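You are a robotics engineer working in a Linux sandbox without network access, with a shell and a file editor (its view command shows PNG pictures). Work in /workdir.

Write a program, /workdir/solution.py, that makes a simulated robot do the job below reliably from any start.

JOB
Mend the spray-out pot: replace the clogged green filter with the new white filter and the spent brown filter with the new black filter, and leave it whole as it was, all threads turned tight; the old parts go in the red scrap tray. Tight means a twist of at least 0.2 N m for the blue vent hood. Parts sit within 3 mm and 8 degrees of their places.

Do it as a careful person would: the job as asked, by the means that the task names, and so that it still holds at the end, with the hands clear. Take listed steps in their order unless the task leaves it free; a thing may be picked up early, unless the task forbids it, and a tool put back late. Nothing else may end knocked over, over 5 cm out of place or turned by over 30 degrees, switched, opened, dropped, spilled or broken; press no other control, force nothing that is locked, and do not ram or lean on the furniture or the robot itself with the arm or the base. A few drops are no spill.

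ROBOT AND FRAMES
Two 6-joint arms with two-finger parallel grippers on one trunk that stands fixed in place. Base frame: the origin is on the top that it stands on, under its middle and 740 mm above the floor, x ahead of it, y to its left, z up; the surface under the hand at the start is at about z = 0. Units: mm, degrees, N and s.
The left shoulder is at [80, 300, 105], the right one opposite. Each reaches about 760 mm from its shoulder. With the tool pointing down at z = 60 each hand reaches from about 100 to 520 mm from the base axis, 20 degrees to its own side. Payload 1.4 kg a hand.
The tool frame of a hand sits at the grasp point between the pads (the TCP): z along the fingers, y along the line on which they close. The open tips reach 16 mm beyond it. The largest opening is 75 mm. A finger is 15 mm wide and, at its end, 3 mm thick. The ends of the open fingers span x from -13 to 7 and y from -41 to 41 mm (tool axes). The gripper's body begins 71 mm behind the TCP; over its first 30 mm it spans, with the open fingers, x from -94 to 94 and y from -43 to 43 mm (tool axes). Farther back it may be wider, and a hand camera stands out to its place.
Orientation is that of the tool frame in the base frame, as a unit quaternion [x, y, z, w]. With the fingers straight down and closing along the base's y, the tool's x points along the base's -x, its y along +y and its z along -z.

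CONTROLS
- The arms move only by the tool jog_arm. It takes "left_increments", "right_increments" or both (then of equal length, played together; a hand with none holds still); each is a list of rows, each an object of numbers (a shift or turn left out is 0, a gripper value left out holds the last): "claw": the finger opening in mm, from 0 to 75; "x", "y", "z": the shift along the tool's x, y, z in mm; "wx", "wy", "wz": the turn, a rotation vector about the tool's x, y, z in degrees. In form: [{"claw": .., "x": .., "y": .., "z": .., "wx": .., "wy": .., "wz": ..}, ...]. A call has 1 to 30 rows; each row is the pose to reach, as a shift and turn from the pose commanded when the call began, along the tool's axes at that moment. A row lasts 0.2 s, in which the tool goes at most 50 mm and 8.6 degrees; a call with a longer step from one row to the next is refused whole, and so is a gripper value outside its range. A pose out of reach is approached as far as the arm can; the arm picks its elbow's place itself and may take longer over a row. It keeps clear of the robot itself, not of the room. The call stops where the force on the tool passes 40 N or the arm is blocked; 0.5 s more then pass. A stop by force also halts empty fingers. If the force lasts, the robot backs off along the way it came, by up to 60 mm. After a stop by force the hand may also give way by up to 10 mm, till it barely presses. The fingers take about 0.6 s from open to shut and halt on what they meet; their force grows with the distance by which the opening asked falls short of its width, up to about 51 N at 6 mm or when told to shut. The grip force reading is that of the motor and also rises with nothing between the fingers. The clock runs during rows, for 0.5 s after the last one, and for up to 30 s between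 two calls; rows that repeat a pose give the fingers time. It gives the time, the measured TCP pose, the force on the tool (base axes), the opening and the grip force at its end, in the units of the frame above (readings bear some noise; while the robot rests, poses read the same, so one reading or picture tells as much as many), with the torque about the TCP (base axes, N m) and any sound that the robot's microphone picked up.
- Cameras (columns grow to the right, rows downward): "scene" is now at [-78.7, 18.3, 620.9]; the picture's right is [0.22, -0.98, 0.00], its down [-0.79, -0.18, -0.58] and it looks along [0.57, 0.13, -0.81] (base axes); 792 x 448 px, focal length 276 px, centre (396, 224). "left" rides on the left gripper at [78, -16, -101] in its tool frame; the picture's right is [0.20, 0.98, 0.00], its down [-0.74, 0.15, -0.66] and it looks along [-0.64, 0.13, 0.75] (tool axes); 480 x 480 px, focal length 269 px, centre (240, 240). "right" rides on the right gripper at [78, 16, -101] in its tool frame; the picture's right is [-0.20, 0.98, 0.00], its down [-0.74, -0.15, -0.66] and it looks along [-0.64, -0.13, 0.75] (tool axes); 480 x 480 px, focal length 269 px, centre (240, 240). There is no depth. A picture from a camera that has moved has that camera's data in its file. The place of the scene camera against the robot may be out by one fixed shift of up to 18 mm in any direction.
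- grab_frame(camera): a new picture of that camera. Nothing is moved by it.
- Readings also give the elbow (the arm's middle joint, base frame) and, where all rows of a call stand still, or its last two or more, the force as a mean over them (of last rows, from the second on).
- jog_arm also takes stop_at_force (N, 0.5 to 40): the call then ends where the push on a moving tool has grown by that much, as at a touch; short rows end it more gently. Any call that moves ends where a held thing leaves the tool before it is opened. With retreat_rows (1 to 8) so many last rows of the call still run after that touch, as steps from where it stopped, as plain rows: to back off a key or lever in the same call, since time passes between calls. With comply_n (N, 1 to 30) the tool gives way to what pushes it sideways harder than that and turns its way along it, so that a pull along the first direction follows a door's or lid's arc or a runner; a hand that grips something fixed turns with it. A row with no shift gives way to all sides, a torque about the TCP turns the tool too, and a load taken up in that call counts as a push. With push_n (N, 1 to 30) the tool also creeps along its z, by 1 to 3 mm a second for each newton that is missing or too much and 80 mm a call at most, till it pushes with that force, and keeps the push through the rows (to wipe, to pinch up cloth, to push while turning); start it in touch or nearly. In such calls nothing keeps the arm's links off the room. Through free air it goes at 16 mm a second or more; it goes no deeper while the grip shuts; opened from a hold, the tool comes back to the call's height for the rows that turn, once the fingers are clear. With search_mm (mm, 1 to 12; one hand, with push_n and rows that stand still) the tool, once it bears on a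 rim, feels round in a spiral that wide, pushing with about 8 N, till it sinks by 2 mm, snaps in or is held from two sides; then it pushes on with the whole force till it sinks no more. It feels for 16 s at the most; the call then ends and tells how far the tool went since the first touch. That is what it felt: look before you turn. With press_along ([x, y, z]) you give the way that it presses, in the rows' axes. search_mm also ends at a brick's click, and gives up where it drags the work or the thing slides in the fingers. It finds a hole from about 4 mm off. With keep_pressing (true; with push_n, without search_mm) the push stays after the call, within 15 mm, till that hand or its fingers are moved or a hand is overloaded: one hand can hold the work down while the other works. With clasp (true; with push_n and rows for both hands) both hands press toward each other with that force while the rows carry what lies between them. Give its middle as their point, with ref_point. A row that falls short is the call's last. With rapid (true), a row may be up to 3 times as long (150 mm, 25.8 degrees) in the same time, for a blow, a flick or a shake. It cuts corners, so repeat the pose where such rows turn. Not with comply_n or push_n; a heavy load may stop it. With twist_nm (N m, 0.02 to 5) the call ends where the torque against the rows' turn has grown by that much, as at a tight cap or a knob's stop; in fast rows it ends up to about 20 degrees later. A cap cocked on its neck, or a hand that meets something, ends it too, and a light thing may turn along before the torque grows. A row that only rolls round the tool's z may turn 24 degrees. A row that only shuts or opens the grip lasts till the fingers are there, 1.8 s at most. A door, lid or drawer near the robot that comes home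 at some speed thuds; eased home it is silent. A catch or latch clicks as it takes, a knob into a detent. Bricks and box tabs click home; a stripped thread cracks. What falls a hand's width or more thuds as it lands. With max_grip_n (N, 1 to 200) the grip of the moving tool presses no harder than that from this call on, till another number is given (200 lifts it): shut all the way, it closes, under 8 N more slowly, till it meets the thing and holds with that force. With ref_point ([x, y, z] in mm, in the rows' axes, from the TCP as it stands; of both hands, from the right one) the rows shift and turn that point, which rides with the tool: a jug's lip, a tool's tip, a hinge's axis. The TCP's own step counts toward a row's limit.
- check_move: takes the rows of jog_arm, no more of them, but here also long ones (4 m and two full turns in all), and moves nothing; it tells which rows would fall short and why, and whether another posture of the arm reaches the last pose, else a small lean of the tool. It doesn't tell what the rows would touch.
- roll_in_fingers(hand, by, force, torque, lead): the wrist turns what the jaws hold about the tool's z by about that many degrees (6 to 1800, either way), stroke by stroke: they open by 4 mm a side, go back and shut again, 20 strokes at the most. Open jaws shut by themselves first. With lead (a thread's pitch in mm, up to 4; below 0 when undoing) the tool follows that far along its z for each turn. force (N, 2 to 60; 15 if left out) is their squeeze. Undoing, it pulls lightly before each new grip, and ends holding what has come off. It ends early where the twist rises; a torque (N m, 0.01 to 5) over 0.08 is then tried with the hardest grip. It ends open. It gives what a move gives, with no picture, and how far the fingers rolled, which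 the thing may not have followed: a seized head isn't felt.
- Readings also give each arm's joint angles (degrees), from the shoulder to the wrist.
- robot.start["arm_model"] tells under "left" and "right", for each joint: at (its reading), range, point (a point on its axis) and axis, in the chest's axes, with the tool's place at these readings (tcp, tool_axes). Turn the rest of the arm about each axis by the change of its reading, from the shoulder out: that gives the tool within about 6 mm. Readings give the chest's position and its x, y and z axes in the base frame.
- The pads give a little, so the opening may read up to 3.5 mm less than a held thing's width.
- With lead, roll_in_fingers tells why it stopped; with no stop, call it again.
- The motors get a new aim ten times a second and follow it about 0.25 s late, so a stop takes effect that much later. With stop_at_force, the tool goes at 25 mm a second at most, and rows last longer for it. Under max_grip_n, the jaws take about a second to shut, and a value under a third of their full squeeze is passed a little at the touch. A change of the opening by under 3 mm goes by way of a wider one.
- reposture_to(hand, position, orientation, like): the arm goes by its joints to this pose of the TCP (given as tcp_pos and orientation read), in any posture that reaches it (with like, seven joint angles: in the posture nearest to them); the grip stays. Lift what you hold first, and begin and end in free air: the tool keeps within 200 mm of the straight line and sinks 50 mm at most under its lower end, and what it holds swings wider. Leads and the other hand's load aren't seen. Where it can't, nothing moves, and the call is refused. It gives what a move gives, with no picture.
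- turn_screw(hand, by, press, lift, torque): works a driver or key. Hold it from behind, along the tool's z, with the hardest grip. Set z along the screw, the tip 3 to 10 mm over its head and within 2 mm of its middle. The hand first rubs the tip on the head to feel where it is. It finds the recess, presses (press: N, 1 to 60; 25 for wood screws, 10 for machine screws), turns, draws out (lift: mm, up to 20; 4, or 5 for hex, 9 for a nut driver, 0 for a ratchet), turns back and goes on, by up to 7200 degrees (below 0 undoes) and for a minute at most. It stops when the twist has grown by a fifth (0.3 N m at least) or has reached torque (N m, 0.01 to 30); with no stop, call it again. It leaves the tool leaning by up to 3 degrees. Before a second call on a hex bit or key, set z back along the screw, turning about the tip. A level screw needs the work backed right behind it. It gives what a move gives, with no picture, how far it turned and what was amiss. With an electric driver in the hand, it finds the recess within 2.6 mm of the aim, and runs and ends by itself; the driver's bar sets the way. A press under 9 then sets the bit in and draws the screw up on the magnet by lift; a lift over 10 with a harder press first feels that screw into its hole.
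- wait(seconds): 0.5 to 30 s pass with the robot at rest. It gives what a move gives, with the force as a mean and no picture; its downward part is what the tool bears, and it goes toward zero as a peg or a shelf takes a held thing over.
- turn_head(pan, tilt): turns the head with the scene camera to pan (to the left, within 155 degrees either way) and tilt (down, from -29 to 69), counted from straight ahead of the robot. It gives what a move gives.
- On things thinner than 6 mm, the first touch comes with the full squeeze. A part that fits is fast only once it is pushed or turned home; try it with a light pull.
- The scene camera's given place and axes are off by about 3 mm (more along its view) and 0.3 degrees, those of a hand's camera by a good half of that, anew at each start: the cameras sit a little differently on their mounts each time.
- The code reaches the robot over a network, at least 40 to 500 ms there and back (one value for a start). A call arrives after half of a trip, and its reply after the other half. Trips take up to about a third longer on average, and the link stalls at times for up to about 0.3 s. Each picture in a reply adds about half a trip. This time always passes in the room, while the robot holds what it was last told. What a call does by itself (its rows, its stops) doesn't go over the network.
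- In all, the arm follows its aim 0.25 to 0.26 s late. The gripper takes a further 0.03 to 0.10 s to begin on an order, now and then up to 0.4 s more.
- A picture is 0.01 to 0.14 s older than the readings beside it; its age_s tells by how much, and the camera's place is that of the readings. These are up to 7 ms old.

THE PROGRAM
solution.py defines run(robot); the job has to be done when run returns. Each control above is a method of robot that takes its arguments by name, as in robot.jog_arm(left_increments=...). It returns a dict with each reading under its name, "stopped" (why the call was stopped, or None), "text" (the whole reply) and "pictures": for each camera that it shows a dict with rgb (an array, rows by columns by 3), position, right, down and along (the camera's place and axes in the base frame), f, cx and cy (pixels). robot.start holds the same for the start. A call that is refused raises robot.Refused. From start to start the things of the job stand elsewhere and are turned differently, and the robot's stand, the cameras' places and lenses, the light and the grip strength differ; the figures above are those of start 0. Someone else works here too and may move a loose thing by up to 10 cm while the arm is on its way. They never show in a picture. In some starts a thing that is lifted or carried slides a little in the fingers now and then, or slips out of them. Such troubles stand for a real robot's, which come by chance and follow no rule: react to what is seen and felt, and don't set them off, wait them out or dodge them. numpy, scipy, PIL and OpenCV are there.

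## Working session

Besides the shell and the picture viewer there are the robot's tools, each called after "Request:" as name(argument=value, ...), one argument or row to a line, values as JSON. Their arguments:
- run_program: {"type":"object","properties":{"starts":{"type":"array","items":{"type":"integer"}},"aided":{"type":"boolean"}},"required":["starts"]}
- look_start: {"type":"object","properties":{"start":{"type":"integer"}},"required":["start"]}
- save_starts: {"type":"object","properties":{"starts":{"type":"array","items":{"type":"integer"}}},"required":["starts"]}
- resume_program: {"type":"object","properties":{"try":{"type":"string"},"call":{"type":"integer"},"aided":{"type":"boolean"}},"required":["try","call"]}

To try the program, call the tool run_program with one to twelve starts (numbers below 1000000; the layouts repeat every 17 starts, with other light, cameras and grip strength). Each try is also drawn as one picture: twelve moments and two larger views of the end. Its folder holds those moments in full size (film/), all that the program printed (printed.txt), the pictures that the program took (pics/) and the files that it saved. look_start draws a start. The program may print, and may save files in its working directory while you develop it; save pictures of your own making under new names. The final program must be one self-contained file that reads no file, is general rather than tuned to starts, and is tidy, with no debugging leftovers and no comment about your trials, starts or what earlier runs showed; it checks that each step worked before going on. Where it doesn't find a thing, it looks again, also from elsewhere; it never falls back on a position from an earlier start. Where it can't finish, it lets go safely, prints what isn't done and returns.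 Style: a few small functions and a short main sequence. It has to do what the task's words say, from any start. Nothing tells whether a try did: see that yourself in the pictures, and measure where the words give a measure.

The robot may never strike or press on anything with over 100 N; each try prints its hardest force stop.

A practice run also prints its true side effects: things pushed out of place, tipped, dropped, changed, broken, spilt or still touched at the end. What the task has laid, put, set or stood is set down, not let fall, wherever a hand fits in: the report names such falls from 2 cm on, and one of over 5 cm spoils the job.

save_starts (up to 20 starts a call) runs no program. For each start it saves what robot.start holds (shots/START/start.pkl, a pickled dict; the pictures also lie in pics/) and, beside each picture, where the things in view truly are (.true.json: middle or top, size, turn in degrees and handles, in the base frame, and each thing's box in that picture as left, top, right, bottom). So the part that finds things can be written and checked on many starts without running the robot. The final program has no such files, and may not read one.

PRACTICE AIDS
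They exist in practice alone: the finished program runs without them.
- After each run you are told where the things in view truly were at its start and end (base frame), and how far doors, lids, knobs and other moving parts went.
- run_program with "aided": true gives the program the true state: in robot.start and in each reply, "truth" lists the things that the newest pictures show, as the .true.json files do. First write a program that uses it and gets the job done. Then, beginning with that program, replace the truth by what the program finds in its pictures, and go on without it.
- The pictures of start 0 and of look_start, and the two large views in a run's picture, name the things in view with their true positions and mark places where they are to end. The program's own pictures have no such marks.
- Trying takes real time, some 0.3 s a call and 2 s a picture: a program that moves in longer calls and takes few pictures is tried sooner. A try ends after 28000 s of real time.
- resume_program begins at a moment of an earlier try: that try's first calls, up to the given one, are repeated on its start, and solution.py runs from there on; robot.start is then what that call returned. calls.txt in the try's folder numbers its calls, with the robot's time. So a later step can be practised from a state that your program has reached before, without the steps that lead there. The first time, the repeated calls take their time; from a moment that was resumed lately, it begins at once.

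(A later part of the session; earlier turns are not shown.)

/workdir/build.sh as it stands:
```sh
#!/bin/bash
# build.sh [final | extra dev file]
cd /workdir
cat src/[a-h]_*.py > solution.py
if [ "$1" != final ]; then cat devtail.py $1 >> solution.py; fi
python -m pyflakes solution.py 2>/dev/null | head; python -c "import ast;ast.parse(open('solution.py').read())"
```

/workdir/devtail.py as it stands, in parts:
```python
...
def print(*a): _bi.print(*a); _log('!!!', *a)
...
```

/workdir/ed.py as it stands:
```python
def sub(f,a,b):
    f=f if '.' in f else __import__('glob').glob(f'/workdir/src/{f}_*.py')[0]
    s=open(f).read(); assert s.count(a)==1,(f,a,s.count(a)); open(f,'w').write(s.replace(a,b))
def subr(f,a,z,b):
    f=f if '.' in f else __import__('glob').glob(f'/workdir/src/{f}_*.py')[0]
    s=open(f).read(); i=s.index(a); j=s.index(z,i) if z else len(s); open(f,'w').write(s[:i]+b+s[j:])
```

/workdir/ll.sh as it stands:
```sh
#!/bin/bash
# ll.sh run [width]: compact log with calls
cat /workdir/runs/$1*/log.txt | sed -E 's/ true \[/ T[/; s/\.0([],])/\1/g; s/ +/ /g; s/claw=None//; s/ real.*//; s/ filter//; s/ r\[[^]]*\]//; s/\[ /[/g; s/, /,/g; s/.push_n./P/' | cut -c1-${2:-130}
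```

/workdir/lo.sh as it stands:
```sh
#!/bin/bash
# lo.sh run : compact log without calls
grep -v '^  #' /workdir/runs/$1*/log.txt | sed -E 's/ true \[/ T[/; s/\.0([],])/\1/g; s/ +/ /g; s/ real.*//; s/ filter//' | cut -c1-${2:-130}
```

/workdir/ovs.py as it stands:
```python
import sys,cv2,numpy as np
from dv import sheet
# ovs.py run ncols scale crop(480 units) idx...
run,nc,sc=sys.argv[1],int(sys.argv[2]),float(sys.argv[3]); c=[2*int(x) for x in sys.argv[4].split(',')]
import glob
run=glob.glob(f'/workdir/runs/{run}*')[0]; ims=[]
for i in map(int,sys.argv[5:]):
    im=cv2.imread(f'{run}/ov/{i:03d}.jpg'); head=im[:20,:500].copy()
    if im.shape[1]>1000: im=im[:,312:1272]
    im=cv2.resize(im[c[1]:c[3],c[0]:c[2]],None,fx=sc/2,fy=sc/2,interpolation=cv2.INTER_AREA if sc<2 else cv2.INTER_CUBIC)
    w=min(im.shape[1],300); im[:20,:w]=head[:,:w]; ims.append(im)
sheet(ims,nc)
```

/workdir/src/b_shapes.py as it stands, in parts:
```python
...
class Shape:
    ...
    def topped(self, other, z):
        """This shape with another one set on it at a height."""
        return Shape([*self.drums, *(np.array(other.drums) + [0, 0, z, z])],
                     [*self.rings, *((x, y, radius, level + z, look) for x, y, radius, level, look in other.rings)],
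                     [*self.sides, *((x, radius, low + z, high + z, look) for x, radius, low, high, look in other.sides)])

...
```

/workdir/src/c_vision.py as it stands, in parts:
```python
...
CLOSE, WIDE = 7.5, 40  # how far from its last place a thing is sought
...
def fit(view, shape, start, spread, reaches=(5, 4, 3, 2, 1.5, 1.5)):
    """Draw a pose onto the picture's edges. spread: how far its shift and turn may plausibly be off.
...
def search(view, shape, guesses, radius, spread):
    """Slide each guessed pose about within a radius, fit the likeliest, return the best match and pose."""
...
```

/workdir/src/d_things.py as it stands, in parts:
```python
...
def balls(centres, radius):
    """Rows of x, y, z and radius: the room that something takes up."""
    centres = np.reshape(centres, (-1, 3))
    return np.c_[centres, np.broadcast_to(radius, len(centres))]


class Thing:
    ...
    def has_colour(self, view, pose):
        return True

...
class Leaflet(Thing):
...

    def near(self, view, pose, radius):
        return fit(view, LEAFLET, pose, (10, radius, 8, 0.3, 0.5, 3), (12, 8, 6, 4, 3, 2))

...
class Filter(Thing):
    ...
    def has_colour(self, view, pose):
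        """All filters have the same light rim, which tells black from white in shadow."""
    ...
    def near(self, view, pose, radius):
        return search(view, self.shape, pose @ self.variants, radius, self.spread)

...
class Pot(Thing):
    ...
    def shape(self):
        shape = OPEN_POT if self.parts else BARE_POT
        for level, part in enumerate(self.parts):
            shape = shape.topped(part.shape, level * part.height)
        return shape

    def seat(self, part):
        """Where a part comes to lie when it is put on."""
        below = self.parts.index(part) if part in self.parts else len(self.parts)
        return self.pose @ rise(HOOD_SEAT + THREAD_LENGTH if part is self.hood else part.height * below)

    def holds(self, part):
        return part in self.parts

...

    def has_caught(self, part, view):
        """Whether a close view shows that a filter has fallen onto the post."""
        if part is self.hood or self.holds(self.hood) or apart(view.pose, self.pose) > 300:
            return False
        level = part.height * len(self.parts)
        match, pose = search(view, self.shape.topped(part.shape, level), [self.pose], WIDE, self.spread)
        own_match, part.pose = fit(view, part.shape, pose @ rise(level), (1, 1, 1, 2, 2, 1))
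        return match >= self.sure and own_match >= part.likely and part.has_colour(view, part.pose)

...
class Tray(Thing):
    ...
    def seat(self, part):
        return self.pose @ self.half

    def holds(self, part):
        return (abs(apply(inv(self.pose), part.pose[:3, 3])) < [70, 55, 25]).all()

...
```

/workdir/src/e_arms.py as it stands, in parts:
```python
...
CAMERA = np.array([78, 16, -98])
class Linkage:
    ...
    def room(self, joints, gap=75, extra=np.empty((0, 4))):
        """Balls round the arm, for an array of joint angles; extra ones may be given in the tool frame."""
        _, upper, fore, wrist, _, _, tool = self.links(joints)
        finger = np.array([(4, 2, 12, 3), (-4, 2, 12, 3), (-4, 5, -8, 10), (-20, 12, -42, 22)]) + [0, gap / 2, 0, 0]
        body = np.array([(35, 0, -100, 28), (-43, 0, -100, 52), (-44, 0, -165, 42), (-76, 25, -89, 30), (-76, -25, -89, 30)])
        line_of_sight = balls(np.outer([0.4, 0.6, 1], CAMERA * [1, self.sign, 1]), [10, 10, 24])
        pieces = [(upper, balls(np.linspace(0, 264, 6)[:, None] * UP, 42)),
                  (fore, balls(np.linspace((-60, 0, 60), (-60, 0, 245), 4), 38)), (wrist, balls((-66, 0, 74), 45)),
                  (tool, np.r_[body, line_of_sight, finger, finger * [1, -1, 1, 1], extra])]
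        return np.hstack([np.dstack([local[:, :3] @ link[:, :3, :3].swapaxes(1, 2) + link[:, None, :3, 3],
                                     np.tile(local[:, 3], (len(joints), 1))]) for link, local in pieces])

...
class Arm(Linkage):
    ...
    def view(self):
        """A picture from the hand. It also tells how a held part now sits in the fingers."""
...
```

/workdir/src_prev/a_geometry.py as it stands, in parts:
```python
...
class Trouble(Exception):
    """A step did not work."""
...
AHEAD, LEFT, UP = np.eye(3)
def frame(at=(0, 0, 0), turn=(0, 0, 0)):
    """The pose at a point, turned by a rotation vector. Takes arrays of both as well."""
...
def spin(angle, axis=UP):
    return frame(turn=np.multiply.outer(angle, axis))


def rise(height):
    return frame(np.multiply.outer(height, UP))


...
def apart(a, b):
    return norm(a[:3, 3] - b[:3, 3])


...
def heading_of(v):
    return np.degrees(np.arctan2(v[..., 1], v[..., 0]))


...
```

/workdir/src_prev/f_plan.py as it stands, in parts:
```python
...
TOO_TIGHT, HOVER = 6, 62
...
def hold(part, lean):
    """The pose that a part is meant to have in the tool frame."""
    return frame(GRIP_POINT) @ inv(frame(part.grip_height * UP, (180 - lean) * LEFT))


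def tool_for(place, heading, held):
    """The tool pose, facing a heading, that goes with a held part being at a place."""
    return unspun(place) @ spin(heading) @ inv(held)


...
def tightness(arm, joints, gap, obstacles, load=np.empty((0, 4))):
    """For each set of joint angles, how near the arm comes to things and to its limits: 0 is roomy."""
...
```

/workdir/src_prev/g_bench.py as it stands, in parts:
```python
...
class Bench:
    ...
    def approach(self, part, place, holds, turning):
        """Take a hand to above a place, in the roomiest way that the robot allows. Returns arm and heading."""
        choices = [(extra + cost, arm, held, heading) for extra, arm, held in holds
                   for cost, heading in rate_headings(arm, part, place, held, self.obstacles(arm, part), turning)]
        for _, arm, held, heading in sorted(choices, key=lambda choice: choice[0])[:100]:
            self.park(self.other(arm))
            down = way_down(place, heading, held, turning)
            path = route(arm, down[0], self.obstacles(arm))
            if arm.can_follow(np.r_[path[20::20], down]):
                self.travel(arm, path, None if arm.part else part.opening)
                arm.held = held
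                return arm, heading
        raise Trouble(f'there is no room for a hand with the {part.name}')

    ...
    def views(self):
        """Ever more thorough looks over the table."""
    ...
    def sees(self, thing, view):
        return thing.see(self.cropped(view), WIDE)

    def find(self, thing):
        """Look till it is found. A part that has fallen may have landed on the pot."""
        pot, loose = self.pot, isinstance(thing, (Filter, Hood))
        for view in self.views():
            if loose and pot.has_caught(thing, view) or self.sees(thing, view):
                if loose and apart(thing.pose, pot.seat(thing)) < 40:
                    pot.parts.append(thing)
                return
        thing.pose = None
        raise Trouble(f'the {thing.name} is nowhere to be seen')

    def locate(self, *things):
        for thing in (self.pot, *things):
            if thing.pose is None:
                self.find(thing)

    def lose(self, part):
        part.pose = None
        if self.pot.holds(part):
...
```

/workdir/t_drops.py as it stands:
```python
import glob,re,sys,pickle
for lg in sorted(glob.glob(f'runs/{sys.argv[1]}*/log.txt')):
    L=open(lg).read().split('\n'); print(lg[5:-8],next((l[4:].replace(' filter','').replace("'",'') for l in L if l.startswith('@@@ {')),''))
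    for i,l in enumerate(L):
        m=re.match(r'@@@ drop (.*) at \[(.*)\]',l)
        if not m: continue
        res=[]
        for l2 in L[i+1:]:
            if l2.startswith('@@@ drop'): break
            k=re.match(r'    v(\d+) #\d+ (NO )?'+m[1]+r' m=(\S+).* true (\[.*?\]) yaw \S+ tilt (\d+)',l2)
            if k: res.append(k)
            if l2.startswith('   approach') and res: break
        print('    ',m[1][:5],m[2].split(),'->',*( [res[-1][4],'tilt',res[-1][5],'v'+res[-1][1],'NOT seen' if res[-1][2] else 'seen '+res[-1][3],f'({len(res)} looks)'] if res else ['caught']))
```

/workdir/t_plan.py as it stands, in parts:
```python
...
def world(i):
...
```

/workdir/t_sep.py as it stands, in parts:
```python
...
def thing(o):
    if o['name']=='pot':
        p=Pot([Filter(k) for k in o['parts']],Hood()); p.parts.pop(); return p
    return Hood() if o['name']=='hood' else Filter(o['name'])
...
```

```bash
cd /workdir; export OMP_NUM_THREADS=1 OPENBLAS_NUM_THREADS=1; grep -E "slack left" runs/023_start220/log.txt runs/021_start203/log.txt | cut -c1-120; grep -E "hood m=|white filter m=" runs/023_start220/log.txt | tail -4 | cut -c1-130;  cat > t_tmp.py <<'E'
from t_plan import *
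b,s=world(16)
b.hood.pose=frame((120,-80,0)); b.pot.parts=[]; b.white.pose=b.pot.pose
b.leaflet.pose=frame((379.5,7.3,12.3),51*UP)
arm=b.arms[0]; part=b.black
place=frame((126.9,216.6,6.5),(-8.3,8.7,0))
obstacles=b.obstacles(arm,part)
for lean in (0,6,12,16,20,24):
  for rel in (45,60,75):
      held=hold(part,lean); hs=heading_of(place[:3,3]-arm.base)+rel
      tools=rise([0,25,HOVER])@tool_for(place,hs,held)
      joints=arm.joints(tools); room=arm.room(joints,64)
      upper_arm, others = room[:, :6], room[:, 6:]
      centres, radii = others[..., :3], others[0, :, 3]
      D=(cdist(centres.reshape(-1, 3), obstacles[:, :3]) - obstacles[:, 3])
      clear = D.min(axis=1).reshape(len(joints), -1)-radii
      own = norm(centres[:, 4:, None] - upper_arm[:, None, :, :3], axis=-1).min(axis=2) - upper_arm[0, 0, 3]-radii[4:]
      k=np.unravel_index(clear.argmin(),clear.shape)
      print(lean,rel,tightness(arm,joints,64,obstacles),'j',joints[0],'clear %.0f ball %d'%(clear.min(),k[1]),obstacles[D.argmin(1).reshape(clear.shape)[k]],'own %.0f'%own.min())
E
python t_tmp.py
```

```text
    v24 #100 hood m=0.56 [ 220.6 -280.4   -1.1] t[ 0.1 -0.3] h-32 true [230.0, -278.0, 23.0] yaw -9.0 tilt 0
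    v56 #210 white filter m=0.59 [160.   70.   10.5] t[1.2 1. ] h0 true [168.0, 70.0, 17.0] yaw 128.0 tilt 0 tones [12.  0.  2.] r
    v57 #213 white filter m=0.56 [158.2  69.8  11.1] t[0.5 1.6] h0 true [168.0, 70.0, 17.0] yaw 128.0 tilt 0 tones [-59.   6.  -6.
    v58 #215 white filter m=0.48 [156.8  69.6  12.8] t[ 3.6 -1.6] h-1 true [168.0, 70.0, 17.0] yaw 128.0 tilt 0 tones [-75.   7.  
0 45 [18.1 12.7  6.3] j [-23.9 -21.  146.9  58.7  11.1 -17.2] clear -54 ball 4 [271.  211.8 170.1  22. ] own -2
0 60 [13.1 12.4  8.3] j [-19.8 -21.8 147.8  59.4  10.7 -28. ] clear -48 ball 4 [271.  211.8 170.1  22. ] own 6
0 75 [8.4 9.7 8.4] j [-16.  -23.3 149.   60.5  10.4 -39.1] clear -38 ball 4 [280.5 223.5 196.4  22. ] own 0
6 45 [11.   6.1  1.8] j [-25.9 -29.  149.6  57.9   9.2 -20.3] clear -31 ball 4 [271.  211.8 170.1  22. ] own -9
6 60 [8.7 6.3 3.1] j [-23.3 -29.4 150.   59.    7.9 -32.4] clear -31 ball 4 [271.  211.8 170.1  22. ] own 2
6 75 [8.  7.1 4.6] j [-21.  -30.1 150.5  60.5   6.6 -44.9] clear -28 ball 4 [271.  211.8 170.1  22. ] own -4
12 45 [7.3 3.  0.2] j [-28.8 -37.2 152.1  57.6   6.7 -24. ] clear -16 ball 5 [ 60. 300.  90.  62.] own -15
12 60 [5.  2.7 0.9] j [-28.  -36.8 152.   59.    4.2 -37.7] clear -9 ball 4 [271.  211.8 170.1  22. ] own -0
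12 75 [5.7 4.4 2.6] j [-27.4 -36.3 151.8  60.9   2.  -51.6] clear -10 ball 16 [ 60. 300.  90.  62.] own -8
16 45 [6.7 2.9 0.3] j [-31.4 -42.7 153.6  57.7   4.6 -26.9] clear -20 ball 5 [ 60. 300.  90.  62.] own -18
16 60 [4.  2.1 1.1] j [-32.1 -41.5 153.1  59.3   1.1 -41.9] clear -4 ball 5 [ 60. 300.  90.  62.] own -2
16 75 [4.7 3.8 2.7] j [-32.6 -39.8 152.4  61.4  -1.7 -56.8] clear -13 ball 16 [ 60. 300.  90.  62.] own -11
20 45 [14.4 11.   1.2] j [-34.7 -48.2 155.1  58.    1.9 -30.3] clear -23 ball 5 [ 60. 300.  90.  62.] own -20
20 60 [4.8 3.3 1.7] j [-37.  -45.8 154.1  59.8  -2.6 -46.7] clear -7 ball 16 [ 60. 300.  90.  62.] own -4
20 75 [4.9 4.3 3.1] j [-38.7 -42.7 153.   62.2  -5.9 -62.7] clear -15 ball 16 [ 60. 300.  90.  62.] own -13
24 45 [18.4 14.5  9.1] j [-39.1 -53.6 156.4  58.7  -1.5 -34.5] clear -26 ball 5 [ 60. 300.  90.  62.] own -21
24 60 [13.1 11.3  8.8] j [-43.1 -49.7 155.   60.6  -7.  -52.4] clear -10 ball 16 [ 60. 300.  90.  62.] own -7
24 75 [5.8 5.2 3.5] j [-45.5 -44.8 153.4  63.1 -10.5 -69.4] clear -18 ball 16 [ 60. 300.  90.  62.] own -15
```

```bash
cd /workdir; python - <<'E'
from ed import *
sub('g','''        """Take a hand to above a place, in the roomiest way that the robot allows. Returns arm and heading."""''',
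'''        """Take a hand to above a place, in the roomiest way that the robot allows. Returns arm and heading.

        If it allows no way down, the hand still goes there, as a closer look may tell of more room.
        """''')
sub('g','''        for _, arm, held, heading in sorted(choices, key=lambda choice: choice[0])[:100]:''',
'''        for checked, (_, arm, held, heading) in product((None, 1), sorted(choices, key=lambda choice: choice[0])[:100]):''')
sub('g','np.r_[path[20::20], down])','np.r_[path[20::20], down[:checked]])')
E
./lo.sh 023_start233 150 | grep -n -B3 -A22 "@@@ drop white" | cut -c1-150 | head -70
```

```text
97- v40 #159 white m=0.57 [307.7 275. 9.1] t[1.6 2.1] h-0 T[308, 275, 17] yaw -164.0 tilt 0 tones [-35. 0. 3.] rim -42
98- held white at [-0. -0. 0.] lean 20.0 side -0.0
99-== put_down ['pot'] #161
100:@@@ drop white at [224.6 -99.4 187.9]
101- TEXT heard: thud
102-!!! the white slipped out of the fingers
103-== free_hands [] #165
104-== bring ['white', 'pot'] #166
105- v41 #167 NO white m=0.24 None T[307, -488, 21] yaw 158.0 tilt 90
106- v42 #168 NO white m=0.24 None T[307, -488, 21] yaw 158.0 tilt 90
107- v43 #170 white m=0.55 [225.9 -94. 114.5] t[ -1.3 -15.9] h-56 T[307, -488, 21] yaw 158.0 tilt 90 tones [-82. -7. 12.] rim -84
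108-== bring ['black', 'pot'] #170
109-== pick_up ['black'] #170
110- approach left lean 24 heading -41 rel 30 to [122.9 119.5 7.3]
111- v44 #173 black m=0.66 [120.8 115.8 1.5] t[0.4 1.7] h-0 T[121, 116, 8] yaw 126.0 tilt 0 tones [-204. 13. -15.] rim -119
112- v45 #176 black m=0.72 [121.5 115.3 1.2] t[0.2 1.3] h-0 T[121, 116, 8] yaw 126.0 tilt 0 tones [-255. 22. -19.] rim -146
113- v46 #178 black m=0.68 [121.5 115. 1.5] t[0.2 1.2] h-0 T[121, 116, 8] yaw 126.0 tilt 0 tones [-271. 18. -12.] rim -147
114- held black at [ 0. 0. -0.] lean 24.0 side 0.0
115-== put_down ['pot'] #180
116-@@@ drop black at [142.9 71.8 159.5]
117- TEXT heard: thud
118-!!! the black slipped out of the fingers
119-== free_hands [] #184
120-== bring ['black', 'pot'] #185
121- v47 #186 black m=0.47 [140.5 69.6 6.8] t[-0.2 4.5] h-1 T[142, 68, 8] yaw 115.0 tilt 0 tones [-223. 19. -20.] rim -111
122-== pick_up ['black'] #186
```

```bash
cd /workdir; python t_drops.py 023
```

```text
023_start220 {white: hover, green: lift, hood2: lift, brown: mid}
     brown ['293.3', '-150.8', '184.8'] -> [335.0, -147.0, 8.0] tilt 0 v28 seen 0.46 (1 looks)
     green ['250.7', '-130.6', '187.6'] -> [408.0, -289.0, 12.0] tilt 0 v55 seen 0.62 (1 looks)
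     white ['249.5', '-128.6', '189.4'] -> caught
023_start221 {black: lift, green: lift, brown: mid, hood2: lift}
     brown ['310.7', '-88.2', '168.'] -> [320.0, -110.0, 8.0] tilt 0 v28 seen 0.69 (1 looks)
     green ['281.8', '-37.1', '188.1'] -> [298.0, -274.0, 12.0] tilt 0 v43 seen 0.60 (1 looks)
     black ['294.1', '288.4', '82.8'] -> [333.0, 311.0, 8.0] tilt 0 v55 seen 0.64 (1 looks)
     hood ['140.1', '-84.', '104.5'] -> [143.0, -79.0, 23.0] tilt 0 v66 seen 0.75 (1 looks)
023_start222 {hood: mid, white: mid, hood2: lift, green: lift}
     hood ['214.', '27.2', '175.5'] -> [241.0, -43.0, 23.0] tilt 0 v24 seen 0.62 (1 looks)
     green ['338.6', '-11.', '188.5'] -> [346.0, -8.0, 139.0] tilt 35 v98 NOT seen (66 looks)
023_start223 {hood: lift, hood2: mid, brown: lift, green: lift}
     hood ['91.5', '128.9', '201.7'] -> [109.0, 137.0, 127.0] tilt 0 v24 seen 0.64 (1 looks)
     brown ['105.6', '113.6', '203.7'] -> [191.0, -96.0, 12.0] tilt 0 v57 seen 0.64 (1 looks)
     green ['106.5', '113.2', '188.1'] -> [149.0, -31.0, 12.0] tilt 0 v67 seen 0.60 (1 looks)
     hood ['159.9', '118.8', '215.4'] -> [177.0, 70.0, 31.0] tilt 87 v153 NOT seen (66 looks)
023_start224 {hood: mid, brown: hover, green: lift, hood2: lift}
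     hood ['142.4', '12.3', '195.6'] -> [-30.0, 198.0, 23.0] tilt 180 v88 NOT seen (66 looks)
023_start225 {hood2: lift, white: mid, brown: lift, hood: hover}
     hood ['96.5', '92.7', '106.'] -> [91.0, 105.0, 23.0] tilt 0 v25 seen 0.67 (1 looks)
     brown ['342.9', '-55.1', '202.7'] -> [292.0, -289.0, 12.0] tilt 0 v34 seen 0.68 (1 looks)
     white ['301.2', '-26.4', '149.4'] -> [128.0, 56.0, 8.0] tilt 0 v44 seen 0.80 (2 looks)
     hood ['100.2', '116.', '101.6'] -> [87.0, 105.0, 23.0] tilt 0 v62 seen 0.72 (1 looks)
023_start227 {brown: lift, hood2: lift, hood: lift, green: lift}
     hood ['209.5', '-130.4', '200.7'] -> [536.0, -377.0, 29.0] tilt 90 v87 NOT seen (66 looks)
023_start228 {brown: mid, hood2: lift, hood: hover, white: lift}
     hood ['115.1', '-103.3', '101.6'] -> [116.0, -148.0, 29.0] tilt 90 v27 seen 0.49 (3 looks)
     brown ['265.4', '-51.1', '184.2'] -> [424.0, -70.0, 8.0] tilt 0 v31 seen 0.58 (1 looks)
     white ['270.3', '335.5', '86.5'] -> [282.0, 377.0, 8.0] tilt 180 v46 seen 0.59 (1 looks)
023_start229 {green: hover, hood2: hover, brown: lift, white: lift}
     brown ['262.5', '-48.8', '203.8'] -> [248.0, -291.0, 12.0] tilt 0 v33 seen 0.68 (1 looks)
     green ['227.4', '-220.4', '85.5'] -> [229.0, -221.0, 12.0] tilt 0 v37 seen 0.65 (1 looks)
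     white ['447.8', '365.', '82.5'] -> [448.0, 363.0, 8.0] tilt 0 v42 seen 0.62 (1 looks)
     hood ['247.8', '-56.1', '207.'] -> [189.0, -84.0, 35.0] tilt 111 v127 NOT seen (66 looks)
023_start230 {hood2: mid, white: mid, black: lift, hood: hover}
     hood ['418.3', '-281.8', '104.8'] -> [460.0, -272.0, 23.0] tilt 0 v23 seen 0.75 (1 looks)
     white ['339.1', '131.1', '120.'] -> [329.0, 126.0, 8.0] tilt 0 v37 seen 0.80 (1 looks)
     black ['129.1', '235.1', '76.7'] -> [135.0, 234.0, 8.0] tilt 0 v52 seen 0.52 (1 looks)
     hood ['416.4', '-225.8', '237.'] -> [394.0, -210.0, 23.0] tilt 0 v72 seen 0.81 (2 looks)
023_start233 {white: hover, hood: hover, brown: lift, black: mid}
     hood ['335.3', '17.6', '103.'] -> [344.0, 24.0, 23.0] tilt 0 v23 seen 0.70 (1 looks)
     brown ['220.9', '-101.6', '203.'] -> [273.0, -254.0, 12.0] tilt 0 v32 seen 0.69 (1 looks)
     white ['224.6', '-99.4', '187.9'] -> [307.0, -488.0, 21.0] tilt 90 v43 seen 0.55 (3 looks)
     black ['142.9', '71.8', '159.5'] -> [142.0, 68.0, 8.0] tilt 0 v47 seen 0.47 (1 looks)
023_start236 {hood2: lift, hood: mid, white: lift, brown: hover}
     hood ['181.4', '-27.2', '199.'] -> [178.0, 143.0, 23.0] tilt 180 v62 seen 0.47 (40 looks)
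     brown ['251.4', '-324.6', '86.'] -> [253.0, -317.0, 12.0] tilt 0 v66 seen 0.65 (1 looks)
     white ['231.2', '95.4', '83.6'] -> [222.0, 105.0, 8.0] tilt 0 v76 seen 0.69 (1 looks)
     hood ['166.5', '146.5', '103.2'] -> [239.0, 126.0, 29.0] tilt 90 v165 NOT seen (66 looks)
```

```bash
cd /workdir; python ovs.py 023_start233 2 1.2 0,0,480,480 41 43
```

```text
(no output)
```

View /workdir/pics/z.png

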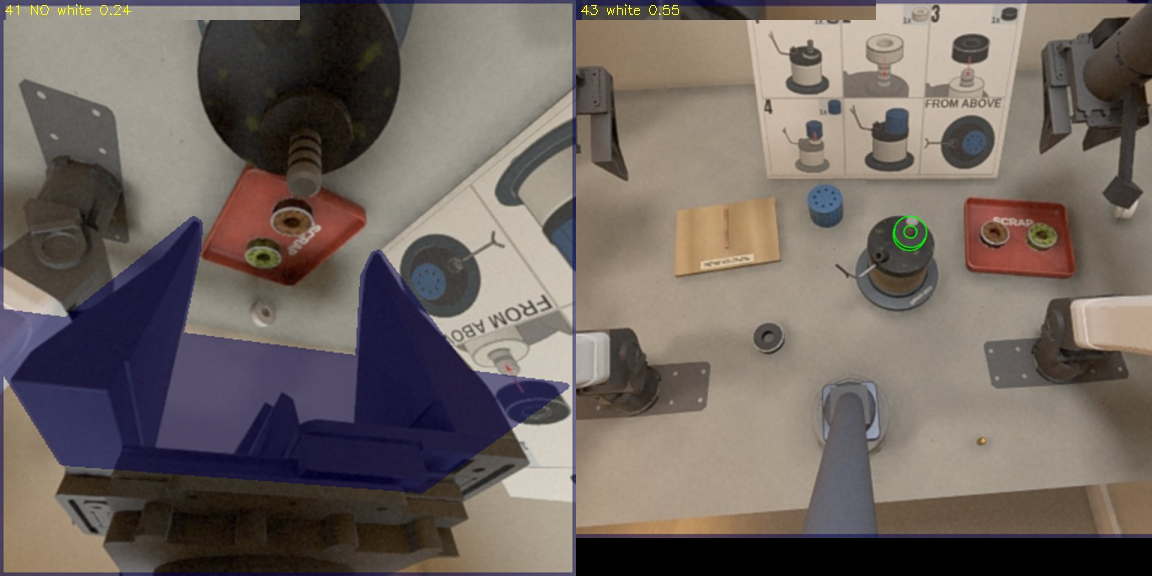

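```bash
cd /workdir; python - <<'E'
from ed import *
subr('d','    def has_caught','    def near(self, view, pose, radius):\n        return search(view, self.shape, pose @ spin((-15','''    def has_caught(self, part, view):
        """Whether a close view shows that a filter has fallen onto the post."""
        level = part.height * len(self.parts)
        match, pose = search(view, self.shape.topped(part.shape, level), [self.pose], WIDE, self.spread)
        own_match, own_pose = fit(view, part.shape, pose @ rise(level), (1, 1, 1, 2, 2, 1))
        return match >= self.sure and own_match >= part.likely and part.has_colour(view, own_pose)

''')
subr('g','    def find(self, thing)','    def locate','''    def find(self, thing):
        if not any(self.sees(thing, view) for view in self.views()):
            thing.pose = None
            raise Trouble(f'the {thing.name} is nowhere to be seen')

    def find_fallen(self, part):
        """Look for a part that has got away. It may have landed on the pot."""
        pot = self.pot
        if part is not self.hood and not pot.holds(self.hood):
            arm, _ = self.approach(part, pot.seat(part), self.holds(part, None), False)
            if pot.has_caught(part, arm.view()):
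                part.pose = pot.seat(part)
        if part.pose is None:
            self.find(part)
        if apart(part.pose, pot.seat(part)) < 40:
            pot.parts.append(part)

''')
E
./ll.sh 023_start223 170 | grep -n -A48 "@@@ drop hood" | head -64
```

```text
119:@@@ drop hood at [91.5 128.9 201.7]
120- #95 t248 l n2 claw=63.5 p[91.6 129.1 201.8] e[0.1 0.3 0.2] F[0.6,-1.5,0.3] T[-0.02,0.01,-0.02] g63.5 
121- #96 t251 l n3 claw=0 p[92.3 129.4 202.1] e[0.7 0.3 0.3] F[0.4,0.2,1.4] T[0,-0.02,-0.01] g0.0 
122-!!! the hood slipped out of the fingers
123-== free_hands [] #96
124- #97 t253 l n2 claw=75 p[92.3 129.4 202.1] e[0. 0. 0.] F[0.2,-0.4,0.5] T[-0.02,0,-0.03] g74.8 
125-== take_off_hood [] #97
126- v24 #98 hood m=0.64 [94.1 123.2 104.2] t[-0.3 -0.2] h20 T[109,137,127] yaw -47.0 tilt 0
127-== unscrew [] #98
128- #100 t258 l n1 claw=75 p[92.8 126.1 206.2] e[-0.6 -0.3 -0.7] F[0.2,1.3,-2.9] T[-0.02,-0.01,0.05] g74.8 
129- approach left lean 20 heading -79 rel 0 to [94.1 123.2 104.2]
130- v25 #101 hood m=0.62 [94. 123. 104.3] t[-0.3 -0.4] h20 T[109,137,127] yaw -47.0 tilt 0
131- v25 #101 pot m=0.68 [93.9 122.9 106.3] t[-0.7 -0. ] h-163 T[144,149,71] yaw -161.0 tilt 0
132- slack left [-0. 2.5 0.8 3.9 -0.4 0.3] pot [93.9 123.8 106.2] t[-0.5 0. ] h-163
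133- #103 t265 l n4  p[92.6 128.3 164.5] e[-0.4 1.3 -0.4] F[-1.1,0.3,1.7] T[0.02,0.01,0.05] g74.8 
134- v26 #104 hood m=0.69 [93.1 125.1 103.9] t[-0.2 0. ] h20 T[109,137,127] yaw -47.0 tilt 0
135- v26 #104 pot m=0.69 [93.1 125.2 106.1] t[-0.5 -0.1] h-163 T[144,149,71] yaw -161.0 tilt 0
136- #105 t268 l n2  p[92.3 128.7 144.2] e[-0.3 0.5 -0.5] F[0.2,-1.3,3.4] T[0.06,0,0.01] g74.8 
137- v27 #106 hood m=0.66 [92.6 126.1 104. ] t[-0.3 -0.1] h20 T[109,137,127] yaw -47.0 tilt 0
138- v27 #106 pot m=0.69 [92.7 126.1 106.1] t[-0.5 -0.1] h-163 T[144,149,71] yaw -161.0 tilt 0
139- #107 t271 l n1  p[92.5 129.1 144.7] e[0.5 -0.2 -0. ] F[-0.1,-0.1,-0.3] T[0.04,-0.01,0] g74.8 
140- v28 #108 hood m=0.64 [92.8 126.2 104.3] t[-0.3 -0.1] h20 T[109,137,127] yaw -47.0 tilt 0
141- #109 t274 l n8  p[91.1 125.8 144.9] e[0.9 -2.3 -0.1] F[-0.6,1.8,-3.2] T[-0.09,0.04,0.03] g74.8 
142- v29 #110 hood m=0.62 [91. 126.3 104. ] t[-0.3 0.5] h20 T[109,137,127] yaw -47.0 tilt 0
143- #111 t280 l n16  p[92.9 128.1 145.3] e[-0.1 -0.9 0.6] F[1,-0.5,1] T[-0.02,-0.01,0.06] g74.8 
144- v30 #112 hood m=0.67 [92.9 125.3 103.2] t[-0.5 0.1] h20 T[109,137,127] yaw -47.0 tilt 0
145- #113 t282 l n1  p[94.9 129.4 143.6] e[0.2 1.2 -0.3] F[0,0.3,1.7] T[0.02,-0.01,0.06] g74.8 
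146- v31 #114 hood m=0.66 [93. 125.9 103. ] t[-0.4 0.1] h20 T[109,137,127] yaw -47.0 tilt 0
147- #115 t285 l n2 claw=0 {'max_grip_n': 45} p[94.1 129.5 142.8] e[-0.7 0.1 -0.8] F[-1.2,2.2,-0.1] T[-0.27,-0.29,0.01] g56.2 
148- #116 t286 l n5  {P: 13} p[93.8 129.4 141. ] e[-0.3 -0.1 -1.8] F[2,3,12.4] T[-0.07,0.15,-0.01] g56.2 
149- #117 t292 l n23  {P: 13} p[95.8 118.8 140.1] e[6.9 -9.9 -4.4] F[0.2,0.5,14.2] T[0.3,-0.42,-1.03] g56.2 
150- #118 t293 l n2 claw=75 p[90.2 128.1 138.6] e[-5.7 9.3 -5.5] F[0,0.1,-0.8] T[0.01,-0.04,0.02] g75.0 
151- #119 t298 l n16  p[99. 127.4 142.6] e[4.2 -1.3 -1.1] F[-1.3,0.8,-2.3] T[-0.04,-0.01,0.09] g75.0 
152- #120 t299 l n1  p[97.6 126.3 143.8] e[2.8 -2.4 0.1] F[1,-0.1,-2.3] T[-0.06,-0.01,0.07] g75.0 
153- v32 #121 hood m=0.67 [101.7 114.4 103.4] t[-0.6 -0. ] h-10 T[119,127,127] yaw 13.0 tilt 0
154- #122 t301 l n1  p[96.4 121.1 144.3] e[-6.9 3.7 0.2] F[-0.7,1.6,-2.7] T[-0.02,-0.05,0.02] g75.0 
155- v33 #123 hood m=0.69 [103.4 115.3 102.4] t[-0.7 -0.3] h-10 T[119,127,127] yaw 12.0 tilt 0
156- #124 t303 l n1  p[103.3 120.2 144.2] e[-1.6 1.9 1.1] F[-1.2,-0.5,0] T[0.08,0.04,0.06] g75.0 
157- v34 #125 hood m=0.69 [103.9 116. 102.4] t[-0.5 -0.1] h-11 T[119,127,127] yaw 12.0 tilt 0
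158- #126 t306 l n2 claw=0 {'max_grip_n': 45} p[104. 119.5 143.3] e[0.6 -0.8 -0.8] F[0.7,0.4,0] T[-0.06,0.01,0.02] g56.8 
159- #127 t308 l n5  {P: 13} p[103.7 119. 141.1] e[-0.3 -0.4 -2.2] F[-0.3,1.8,14.1] T[0.18,0.13,0.04] g56.9 
160- #128 t314 l n23  {P: 13} p[99.5 118.9 142.5] e[-0.1 -0.1 -1.4] F[-1.3,4.7,13.6] T[0.27,-0.28,-0.16] g56.8 
161- #129 t315 l n2 claw=75 p[99.5 119.4 143.1] e[-0. 0.5 -3.4] F[-0.6,2.7,-1.4] T[-0.03,-0.01,-0.03] g74.8 
162- #130 t319 l n16  p[107.2 118.7 143.2] e[1.7 -0.2 0. ] F[-1,0.1,-0.9] T[-0.02,-0.01,0.07] g74.8 
163- #131 t320 l n1  p[105.3 118.7 143.6] e[-0.1 -0.2 0.5] F[0.5,-0.9,-1] T[-0.04,0,0.05] g74.8 
164- v35 #132 hood m=0.67 [102.4 115. 102.8] t[-0.5 -0.1] h-14 T[119,126,127] yaw 99.0 tilt 0
165- #133 t323 l n2 claw=0 {'max_grip_n': 45} p[104.1 118.9 144. ] e[-1.2 0.3 0.3] F[-0.2,-0.1,1] T[-0.01,0.02,-0.02] g56.8 
166- #134 t325 l n5  {P: 13} p[103.5 119.2 142.3] e[-0.6 0.2 -1.6] F[0.6,1.4,15.5] T[0.42,0.28,-0.03] g56.8 
167- #135 t331 l n23  {P: 13} p[98.6 117.9 142.5] e[0.4 0. -1.8] F[-1.6,3.3,13.6] T[0.26,-0.3,-0.1] g56.8 
--
504:@@@ drop hood at [159.9 118.8 215.4]
505- #338 t762 l n2 claw=63.5 p[159.1 118.9 215.6] e[-0.8 0.1 0.2] F[0.7,-1.6,1.6] T[-0.01,-0.02,0.1] g63.5 
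506- TEXT stops so far: 1
507- #339 t765 l n3 claw=0 p[158.3 119.9 215.8] e[-0.8 1. 0.2] F[-0.4,-0.5,-0.3] T[0.03,0,0.02] g0.0 
508- TEXT stops so far: 1
509-!!! the hood slipped out of the fingers
510-== free_hands [] #339
511- #340 t766 l n2 claw=75 p[158. 119.8 215.8] e[-0.3 -0.1 -0. ] F[0,0.2,-0.5] T[-0.02,0.02,0.03] g75.0 
512- TEXT stops so far: 1
513-== screw_on [] #340
514-== bring ['hood','pot'] #340
515- v88 #341 NO hood m=0.35 None T[177,70,31] yaw 117.0 tilt 87
516- v89 #342 NO hood m=0.37 None T[177,70,31] yaw 117.0 tilt 87
517- #343 t775 l n11  p[267.6 304.3 207.1] e[-2.4 4.3 -2.9] F[0.7,-0.8,2.6] T[0,0.07,-0.01] g75.0 
```

```bash
cd /workdir; ./ll.sh 023_start223 150 | grep -n -E "pot m=|!!!|STOP|^==|approach|T\[[^]]*,-?(0\.[4-9][0-9]*|1\.[0-9]*)\] g" | sed -n '8,60p' | cut -c1-150
```

```text
25: approach left lean 20 heading -78 rel 0 to [97. 127.7 98.2]
27: v5 #10 pot m=0.70 [95.1 124.5 105.1] t[-1.2 -0.1] h-166 T[146,151,71] yaw -165.0 tilt 0
31: v6 #13 pot m=0.69 [93.8 129. 106.2] t[-0.7 -0.1] h-166 T[146,151,71] yaw -165.0 tilt 0
34: v7 #15 pot m=0.64 [93.2 129.8 106. ] t[-0.7 -0.1] h-167 T[146,151,71] yaw -165.0 tilt 0
111: v22 #91 pot m=0.67 [92.1 125.4 106.4] t[-0.7 -0.2] h-162 T[144,149,71] yaw -161.0 tilt 0
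116: v23 #93 pot m=0.69 [93.2 123.6 106.2] t[-0.8 -0.1] h-160 T[144,149,71] yaw -161.0 tilt 0
117:== free_hands [] #93
122:!!! the hood slipped out of the fingers
123:== free_hands [] #96
125:== take_off_hood [] #97
127:== unscrew [] #98
129: approach left lean 20 heading -79 rel 0 to [94.1 123.2 104.2]
131: v25 #101 pot m=0.68 [93.9 122.9 106.3] t[-0.7 -0. ] h-163 T[144,149,71] yaw -161.0 tilt 0
135: v26 #104 pot m=0.69 [93.1 125.2 106.1] t[-0.5 -0.1] h-163 T[144,149,71] yaw -161.0 tilt 0
138: v27 #106 pot m=0.69 [92.7 126.1 106.1] t[-0.5 -0.1] h-163 T[144,149,71] yaw -161.0 tilt 0
149: #117 t292 l n23  {P: 13} p[95.8 118.8 140.1] e[6.9 -9.9 -4.4] F[0.2,0.5,14.2] T[0.3,-0.42,-1.03] g56.2 
217: v43 #184 pot m=0.75 [102.8 116.2 106. ] t[-0.5 -0.1] h-81 T[114,163,71] yaw -82.0 tilt 0
222: v44 #186 pot m=0.45 [104.2 115.1 105.7] t[-1. -0.2] h-78 T[114,163,71] yaw -82.0 tilt 0
223:== free_hands [] #186
225:== put_down ['free spot'] #188
228: STOP stopped in row 9 (left hand): the arm was blocked (upper arm on something outside); the commanded pose is now the measured one stopped in ro
229:!!! the left hand was held up on its way
230:== free_hands [] #190
231:== put_down ['free spot'] #191
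234: approach left lean 20 heading -17 rel 0 to [320. 220. 0.]
248:== take_off_hood [] #201
249:== bring ['brown','scrap tray'] #201
250:== pick_up ['brown'] #201
253: approach left lean 20 heading -77 rel 0 to [104.1 115.4 121.7]
254: v49 #204 pot m=0.55 [106.5 109.8 105.6] t[-0.3 0.2] h-92 T[121,160,71] yaw -87.0 tilt 0
258: v50 #207 pot m=0.59 [105.8 111.9 105.4] t[-0.3 0. ] h-92 T[121,160,71] yaw -87.0 tilt 0
261: v51 #209 pot m=0.61 [105.1 112.6 105.5] t[-0.5 -0.1] h-92 T[121,160,71] yaw -87.0 tilt 0
272:!!! the brown slipped out of the fingers
273:== free_hands [] #213
276:== bring ['brown','scrap tray'] #214
277:== pick_up ['brown'] #215
280: approach left lean 20 heading -75 rel 0 to [109. 110.7 121.5]
281: v53 #218 pot m=0.53 [109.7 110.7 105.4] t[-0.6 -0.1] h-85 T[121,160,71] yaw -87.0 tilt 0
285: v54 #221 pot m=0.54 [107.9 113. 105.6] t[-0.4 -0.1] h-85 T[121,160,71] yaw -87.0 tilt 0
288: v55 #223 pot m=0.56 [107.5 113.8 105.4] t[-0.3 -0. ] h-85 T[121,160,71] yaw -87.0 tilt 0
294:== put_down ['scrap tray'] #225
297: approach left lean 20 heading -71 rel 0 to [193. -88.7 4. ]
313:== bring ['green','scrap tray'] #235
314:== pick_up ['green'] #235
317: approach left lean 16 heading -76 rel 0 to [107.5 113.8 105.4]
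318: v58 #238 pot m=0.49 [108.1 111.3 105.1] t[-0.3 0. ] h-93 T[124,159,71] yaw -90.0 tilt 0
322: v59 #241 pot m=0.55 [106.6 113.7 105.5] t[-0.3 0. ] h-94 T[124,159,71] yaw -90.0 tilt 0
325: v60 #243 pot m=0.55 [105.6 114.2 105.4] t[-0.4 -0. ] h-94 T[124,159,71] yaw -90.0 tilt 0
336:!!! the green slipped out of the fingers
337:== free_hands [] #247
340:== bring ['green','scrap tray'] #248
341:== pick_up ['green'] #249
344: approach left lean 20 heading -75 rel 0 to [108.8 111.6 104.8]
```

```bash
cd /workdir; ./ll.sh 023_start220 160 | grep -A34 "@@@ drop brown"
```

```text
@@@ drop brown at [293.3 -150.8 184.8]
 #113 t278 r n2 claw=48.4 p[294.9 -150.4 183.9] e[1.5 0.4 -0.9] F[-2.2,-1.8,-1.8] T[-0.01,-0.01,0.04] g48.4 
 TEXT heard: thud
 #114 t282 r n3 claw=0 p[295.2 -150.4 184.9] e[0.3 -0. 1. ] F[0.8,0.1,-0.1] T[0,0.03,-0.01] g0.0 
!!! the brown slipped out of the fingers
== free_hands [] #114
 #115 t284 r n2 claw=75 p[295.2 -150.4 184.9] e[0. 0. 0.] F[-1.7,-0.1,-0.4] T[0.04,-0.02,0.01] g75.0 
== bring ['brown','scrap tray'] #115
 v28 #116 brown m=0.46 [328.1 -150.7 -4.9] t[-0.6 1.6] h-0 T[335,-147,8] yaw -62.0 tilt 0 tones [-180. 61. -80.] rim -117
== pick_up ['brown'] #116
 #118 t301 r n16 claw=64 p[333. -155. 76.4] e[1.6 0.5 0.5] F[-3.1,-0.4,0.5] T[-0.02,0.06,-0.05] g63.6 
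 approach right lean 32 heading 119 rel 90 to [328.1 -150.7 -4.9]
 v29 #119 brown m=0.68 [323.8 -150.3 -2.8] t[-0.8 -0.5] h0 T[335,-147,8] yaw -62.0 tilt 0 tones [-189. 56. -77.] rim -98
 #121 t308 r n1 claw=64 p[326. -156. 76.4] e[-0.8 -0.4 -1.3] F[3.3,0.5,0.9] T[-0.06,0.06,0] g63.6 
 approach right lean 36 heading 120 rel 90 to [323.8 -150.3 -2.8]
 v30 #122 brown m=0.69 [323.9 -151.1 -1.8] t[-1. -0.4] h0 T[335,-147,8] yaw -62.0 tilt 0 tones [-189. 60. -75.] rim -98
 #124 t314 r n4  p[326.6 -155.4 38.5] e[-0.3 0.6 1.8] F[-1.5,0.4,0.6] T[-0.09,0.02,0.03] g63.6 
 v31 #125 brown m=0.70 [323.5 -150.9 -2.7] t[-0.8 -0.3] h0 T[335,-147,8] yaw -62.0 tilt 0 tones [-212. 59. -63.] rim -112
 #126 t317 r n2  p[319.9 -151.4 24.2] e[-6.7 4.8 8.5] F[8.8,-9.2,18.1] T[0.84,2.07,0.66] g63.1 
 v32 #127 brown m=0.65 [323. -149.4 -4.3] t[-1.1 -0.2] h0 T[335,-147,8] yaw -62.0 tilt 0 tones [-211. 58. -61.] rim -117
 #128 t319 r n2  p[315.7 -152.9 20.9] e[-10.4 1.6 6.8] F[10.4,-16.2,26.5] T[1.64,2.96,0.95] g63.4 
 v33 #129 brown m=0.66 [320.6 -149.7 -6.5] t[-1.4 0.2] h0 T[335,-147,8] yaw -62.0 tilt 0 tones [-213. 56. -58.] rim -129
 #130 t321 r n2  p[311.2 -152.8 25.3] e[-12.7 2. 13.2] F[5.7,-5.9,7.9] T[0.52,0.96,0.32] g63.6 stopped in row 2 (right hand): the force on the tool passed its l
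 TEXT stops so far: 1,the hardest at 48 N
 STOP stopped in row 2 (right hand): the force on the tool passed its limit at 48 N (the readings are from after the stop); the commanded pose is now the measur
!!! the brown is not where it was
== free_hands [] #130
 #131 t322 r n2 claw=75 p[314.7 -151.6 25.3] e[3.5 1.3 0. ] F[9.6,-6.6,11.7] T[0.65,1.45,0.37] g74.8 
 TEXT stops so far: 1,the hardest at 48 N
 #132 t325 r n7  p[315.5 -151.5 74.1] e[0.8 0.1 -4.7] F[1.8,0.7,-1.2] T[0.07,0,0.04] g75.0 
 TEXT stops so far: 1,the hardest at 48 N
== bring ['brown','scrap tray'] #132
== pick_up ['brown'] #132
 #134 t328 r n1 claw=64 p[324.1 -155.5 73.9] e[0.2 -0.6 -0.1] F[-0.6,-0.2,-1] T[-0.01,-0.01,-0.01] g66.0 
 TEXT stops so far: 1,the hardest at 48 N
```

```bash
cd /workdir; python - <<'E'
from ed import *
sub('g','''            if thing.pose is None:
                self.find(thing)

    def lose''','''            if thing.pose is None:
                (self.find_fallen if isinstance(thing, (Filter, Hood)) else self.find)(thing)

    def lose''')
sub('e','balls(np.outer([0.4, 0.6, 1], CAMERA * [1, self.sign, 1]), [10, 10, 24])','balls(np.outer([0.4, 0.6, 1.07], CAMERA * [1, self.sign, 1]), [10, 10, 30])')
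E
export OMP_NUM_THREADS=1 OPENBLAS_NUM_THREADS=1; python t_plan.py | cut -c1-130
python - <<'E'
import glob,re,numpy as np
big=[];held=[]
for lg in sorted(glob.glob('runs/02[01]_*/log.txt')):
    for l in open(lg):
        m=re.search(r' F\[(.*?)\]',l)
        if m and 'push_n' not in l and 'max_grip' not in l:
            f=np.linalg.norm(eval('['+m[1]+']'))
            if f>12: big.append((round(f),lg[5:-8],l.split()[0]))
print(len(big),sorted(big)[::-1][:14])
E
```

```text
 0 | hood 0.2+0.0 r 20 0 spot [140. -80.] | green 0.2+0.1 r 20 0 | white 0.1+0.4 l 20 0 | black 0.1+0.4 l 20 0 2s
 1 | hood 0.4+0.0 r 20 0 spot [180. -80.] | green 0.5+0.1 r 20 15 | white 0.2+0.5 l 20 0 | black 0.2+0.5 l 20 0 2s
 2 | hood 0.3+0.0 l 20 15 spot [280.  40.] | green 0.0+0.5 l 20 15 | white 0.2+0.0 l 20 0 | black 0.2+0.1 l 24 -45 2s
 3 | hood 0.1+0.0 r 20 0 spot [120. 100.] | green 0.1+0.3 r 20 0 | white 0.1+0.3 l 20 0 | black 0.2+0.3 l 20 0 2s
 4 | hood 0.3+0.0 r 20 0 spot [100. 100.] | green 0.3+0.2 r 20 0 | white 0.2+0.4 r 24 -15 | black 0.1+0.7 l 24 15 2s
 5 | hood 0.3+0.0 r 20 0 spot [ 220. -120.] | green 0.3+0.1 r 20 0 | white 0.2+0.3 r 20 0 | black 0.2+1.3 l 32 0 2s
 6 | hood 0.0+0.0 r 20 0 spot [100.  80.] | green 0.0+0.1 r 20 0 | white 0.6+0.0 r 20 -30 | black 0.6+0.1 r 16 30 1s
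 7 | hood 0.2+0.0 r 20 0 spot [120. -80.] | green 0.2+0.2 r 16 0 | white 0.1+0.3 l 20 15 | black 0.2+0.3 l 20 0 2s
 8 | hood 0.2+0.0 r 20 0 spot [120. -80.] | green 0.2+0.2 r 20 0 | white 0.4+0.4 l 20 0 | black 0.1+0.4 l 20 30 2s
 9 | hood 0.2+0.0 r 20 0 spot [ 100. -120.] | green 0.2+0.1 r 20 0 | white 0.2+0.2 l 20 0 | black 0.1+0.2 l 20 45 1s
10 | hood 0.3+0.0 r 20 0 spot [140. -80.] | green 0.3+0.1 r 20 0 | white 0.1+0.5 l 20 45 | black 0.7+0.9 l 32 -75 2s
11 | hood 0.1+0.0 r 20 0 spot [  80. -120.] | green 0.1+0.1 r 20 0 | white 0.2+0.3 l 20 0 | black 0.5+0.3 l 16 60 2s
12 | hood 0.1+0.0 r 20 0 spot [340.  20.] | green 0.1+0.2 r 20 15 | white 0.1+0.6 l 20 0 | black 0.5+0.1 r 20 0 2s
13 | hood 0.1+0.0 r 20 0 spot [ 100. -120.] | green 0.2+0.2 r 20 15 | white 0.3+0.4 l 16 30 | black 0.3+4.5 l -16 45 2s
14 | hood 0.4+0.0 l 20 0 spot [140.  60.] | green 0.5+0.3 r 20 15 | white 0.3+0.4 l 20 0 | black 0.1+0.4 l 20 0 2s
15 | hood 0.1+0.0 r 20 0 spot [100. 100.] | green 0.1+0.1 r 20 0 | white 0.3+0.8 l 32 -15 | black 0.2+0.4 l 20 0 2s
16 | hood 0.1+0.0 r 20 0 spot [120. -80.] | green 0.1+0.3 r 20 0 | white 0.4+0.1 r 20 0 | black 1.3+3.2 l 12 60 1s
4 [(23, '021_start208', '#155'), (16, '021_start208', '#153'), (14, '021_start208', '#151'), (12, '020_start109', '#152')]
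```

```bash
cd /workdir; ./build.sh; tail -5 solution.py | cut -c1-100
```

```text
    if base is not None:
        class _R: start = _pickle.load(open(f'/workdir/shots/{base}/start.pkl', 'rb'))
        for a in b.arms: a.camera_shift = Arm(_R, a.side).camera_shift
    b.pot.parts = [getattr(b, n) for n in on_pot]
    return b
```

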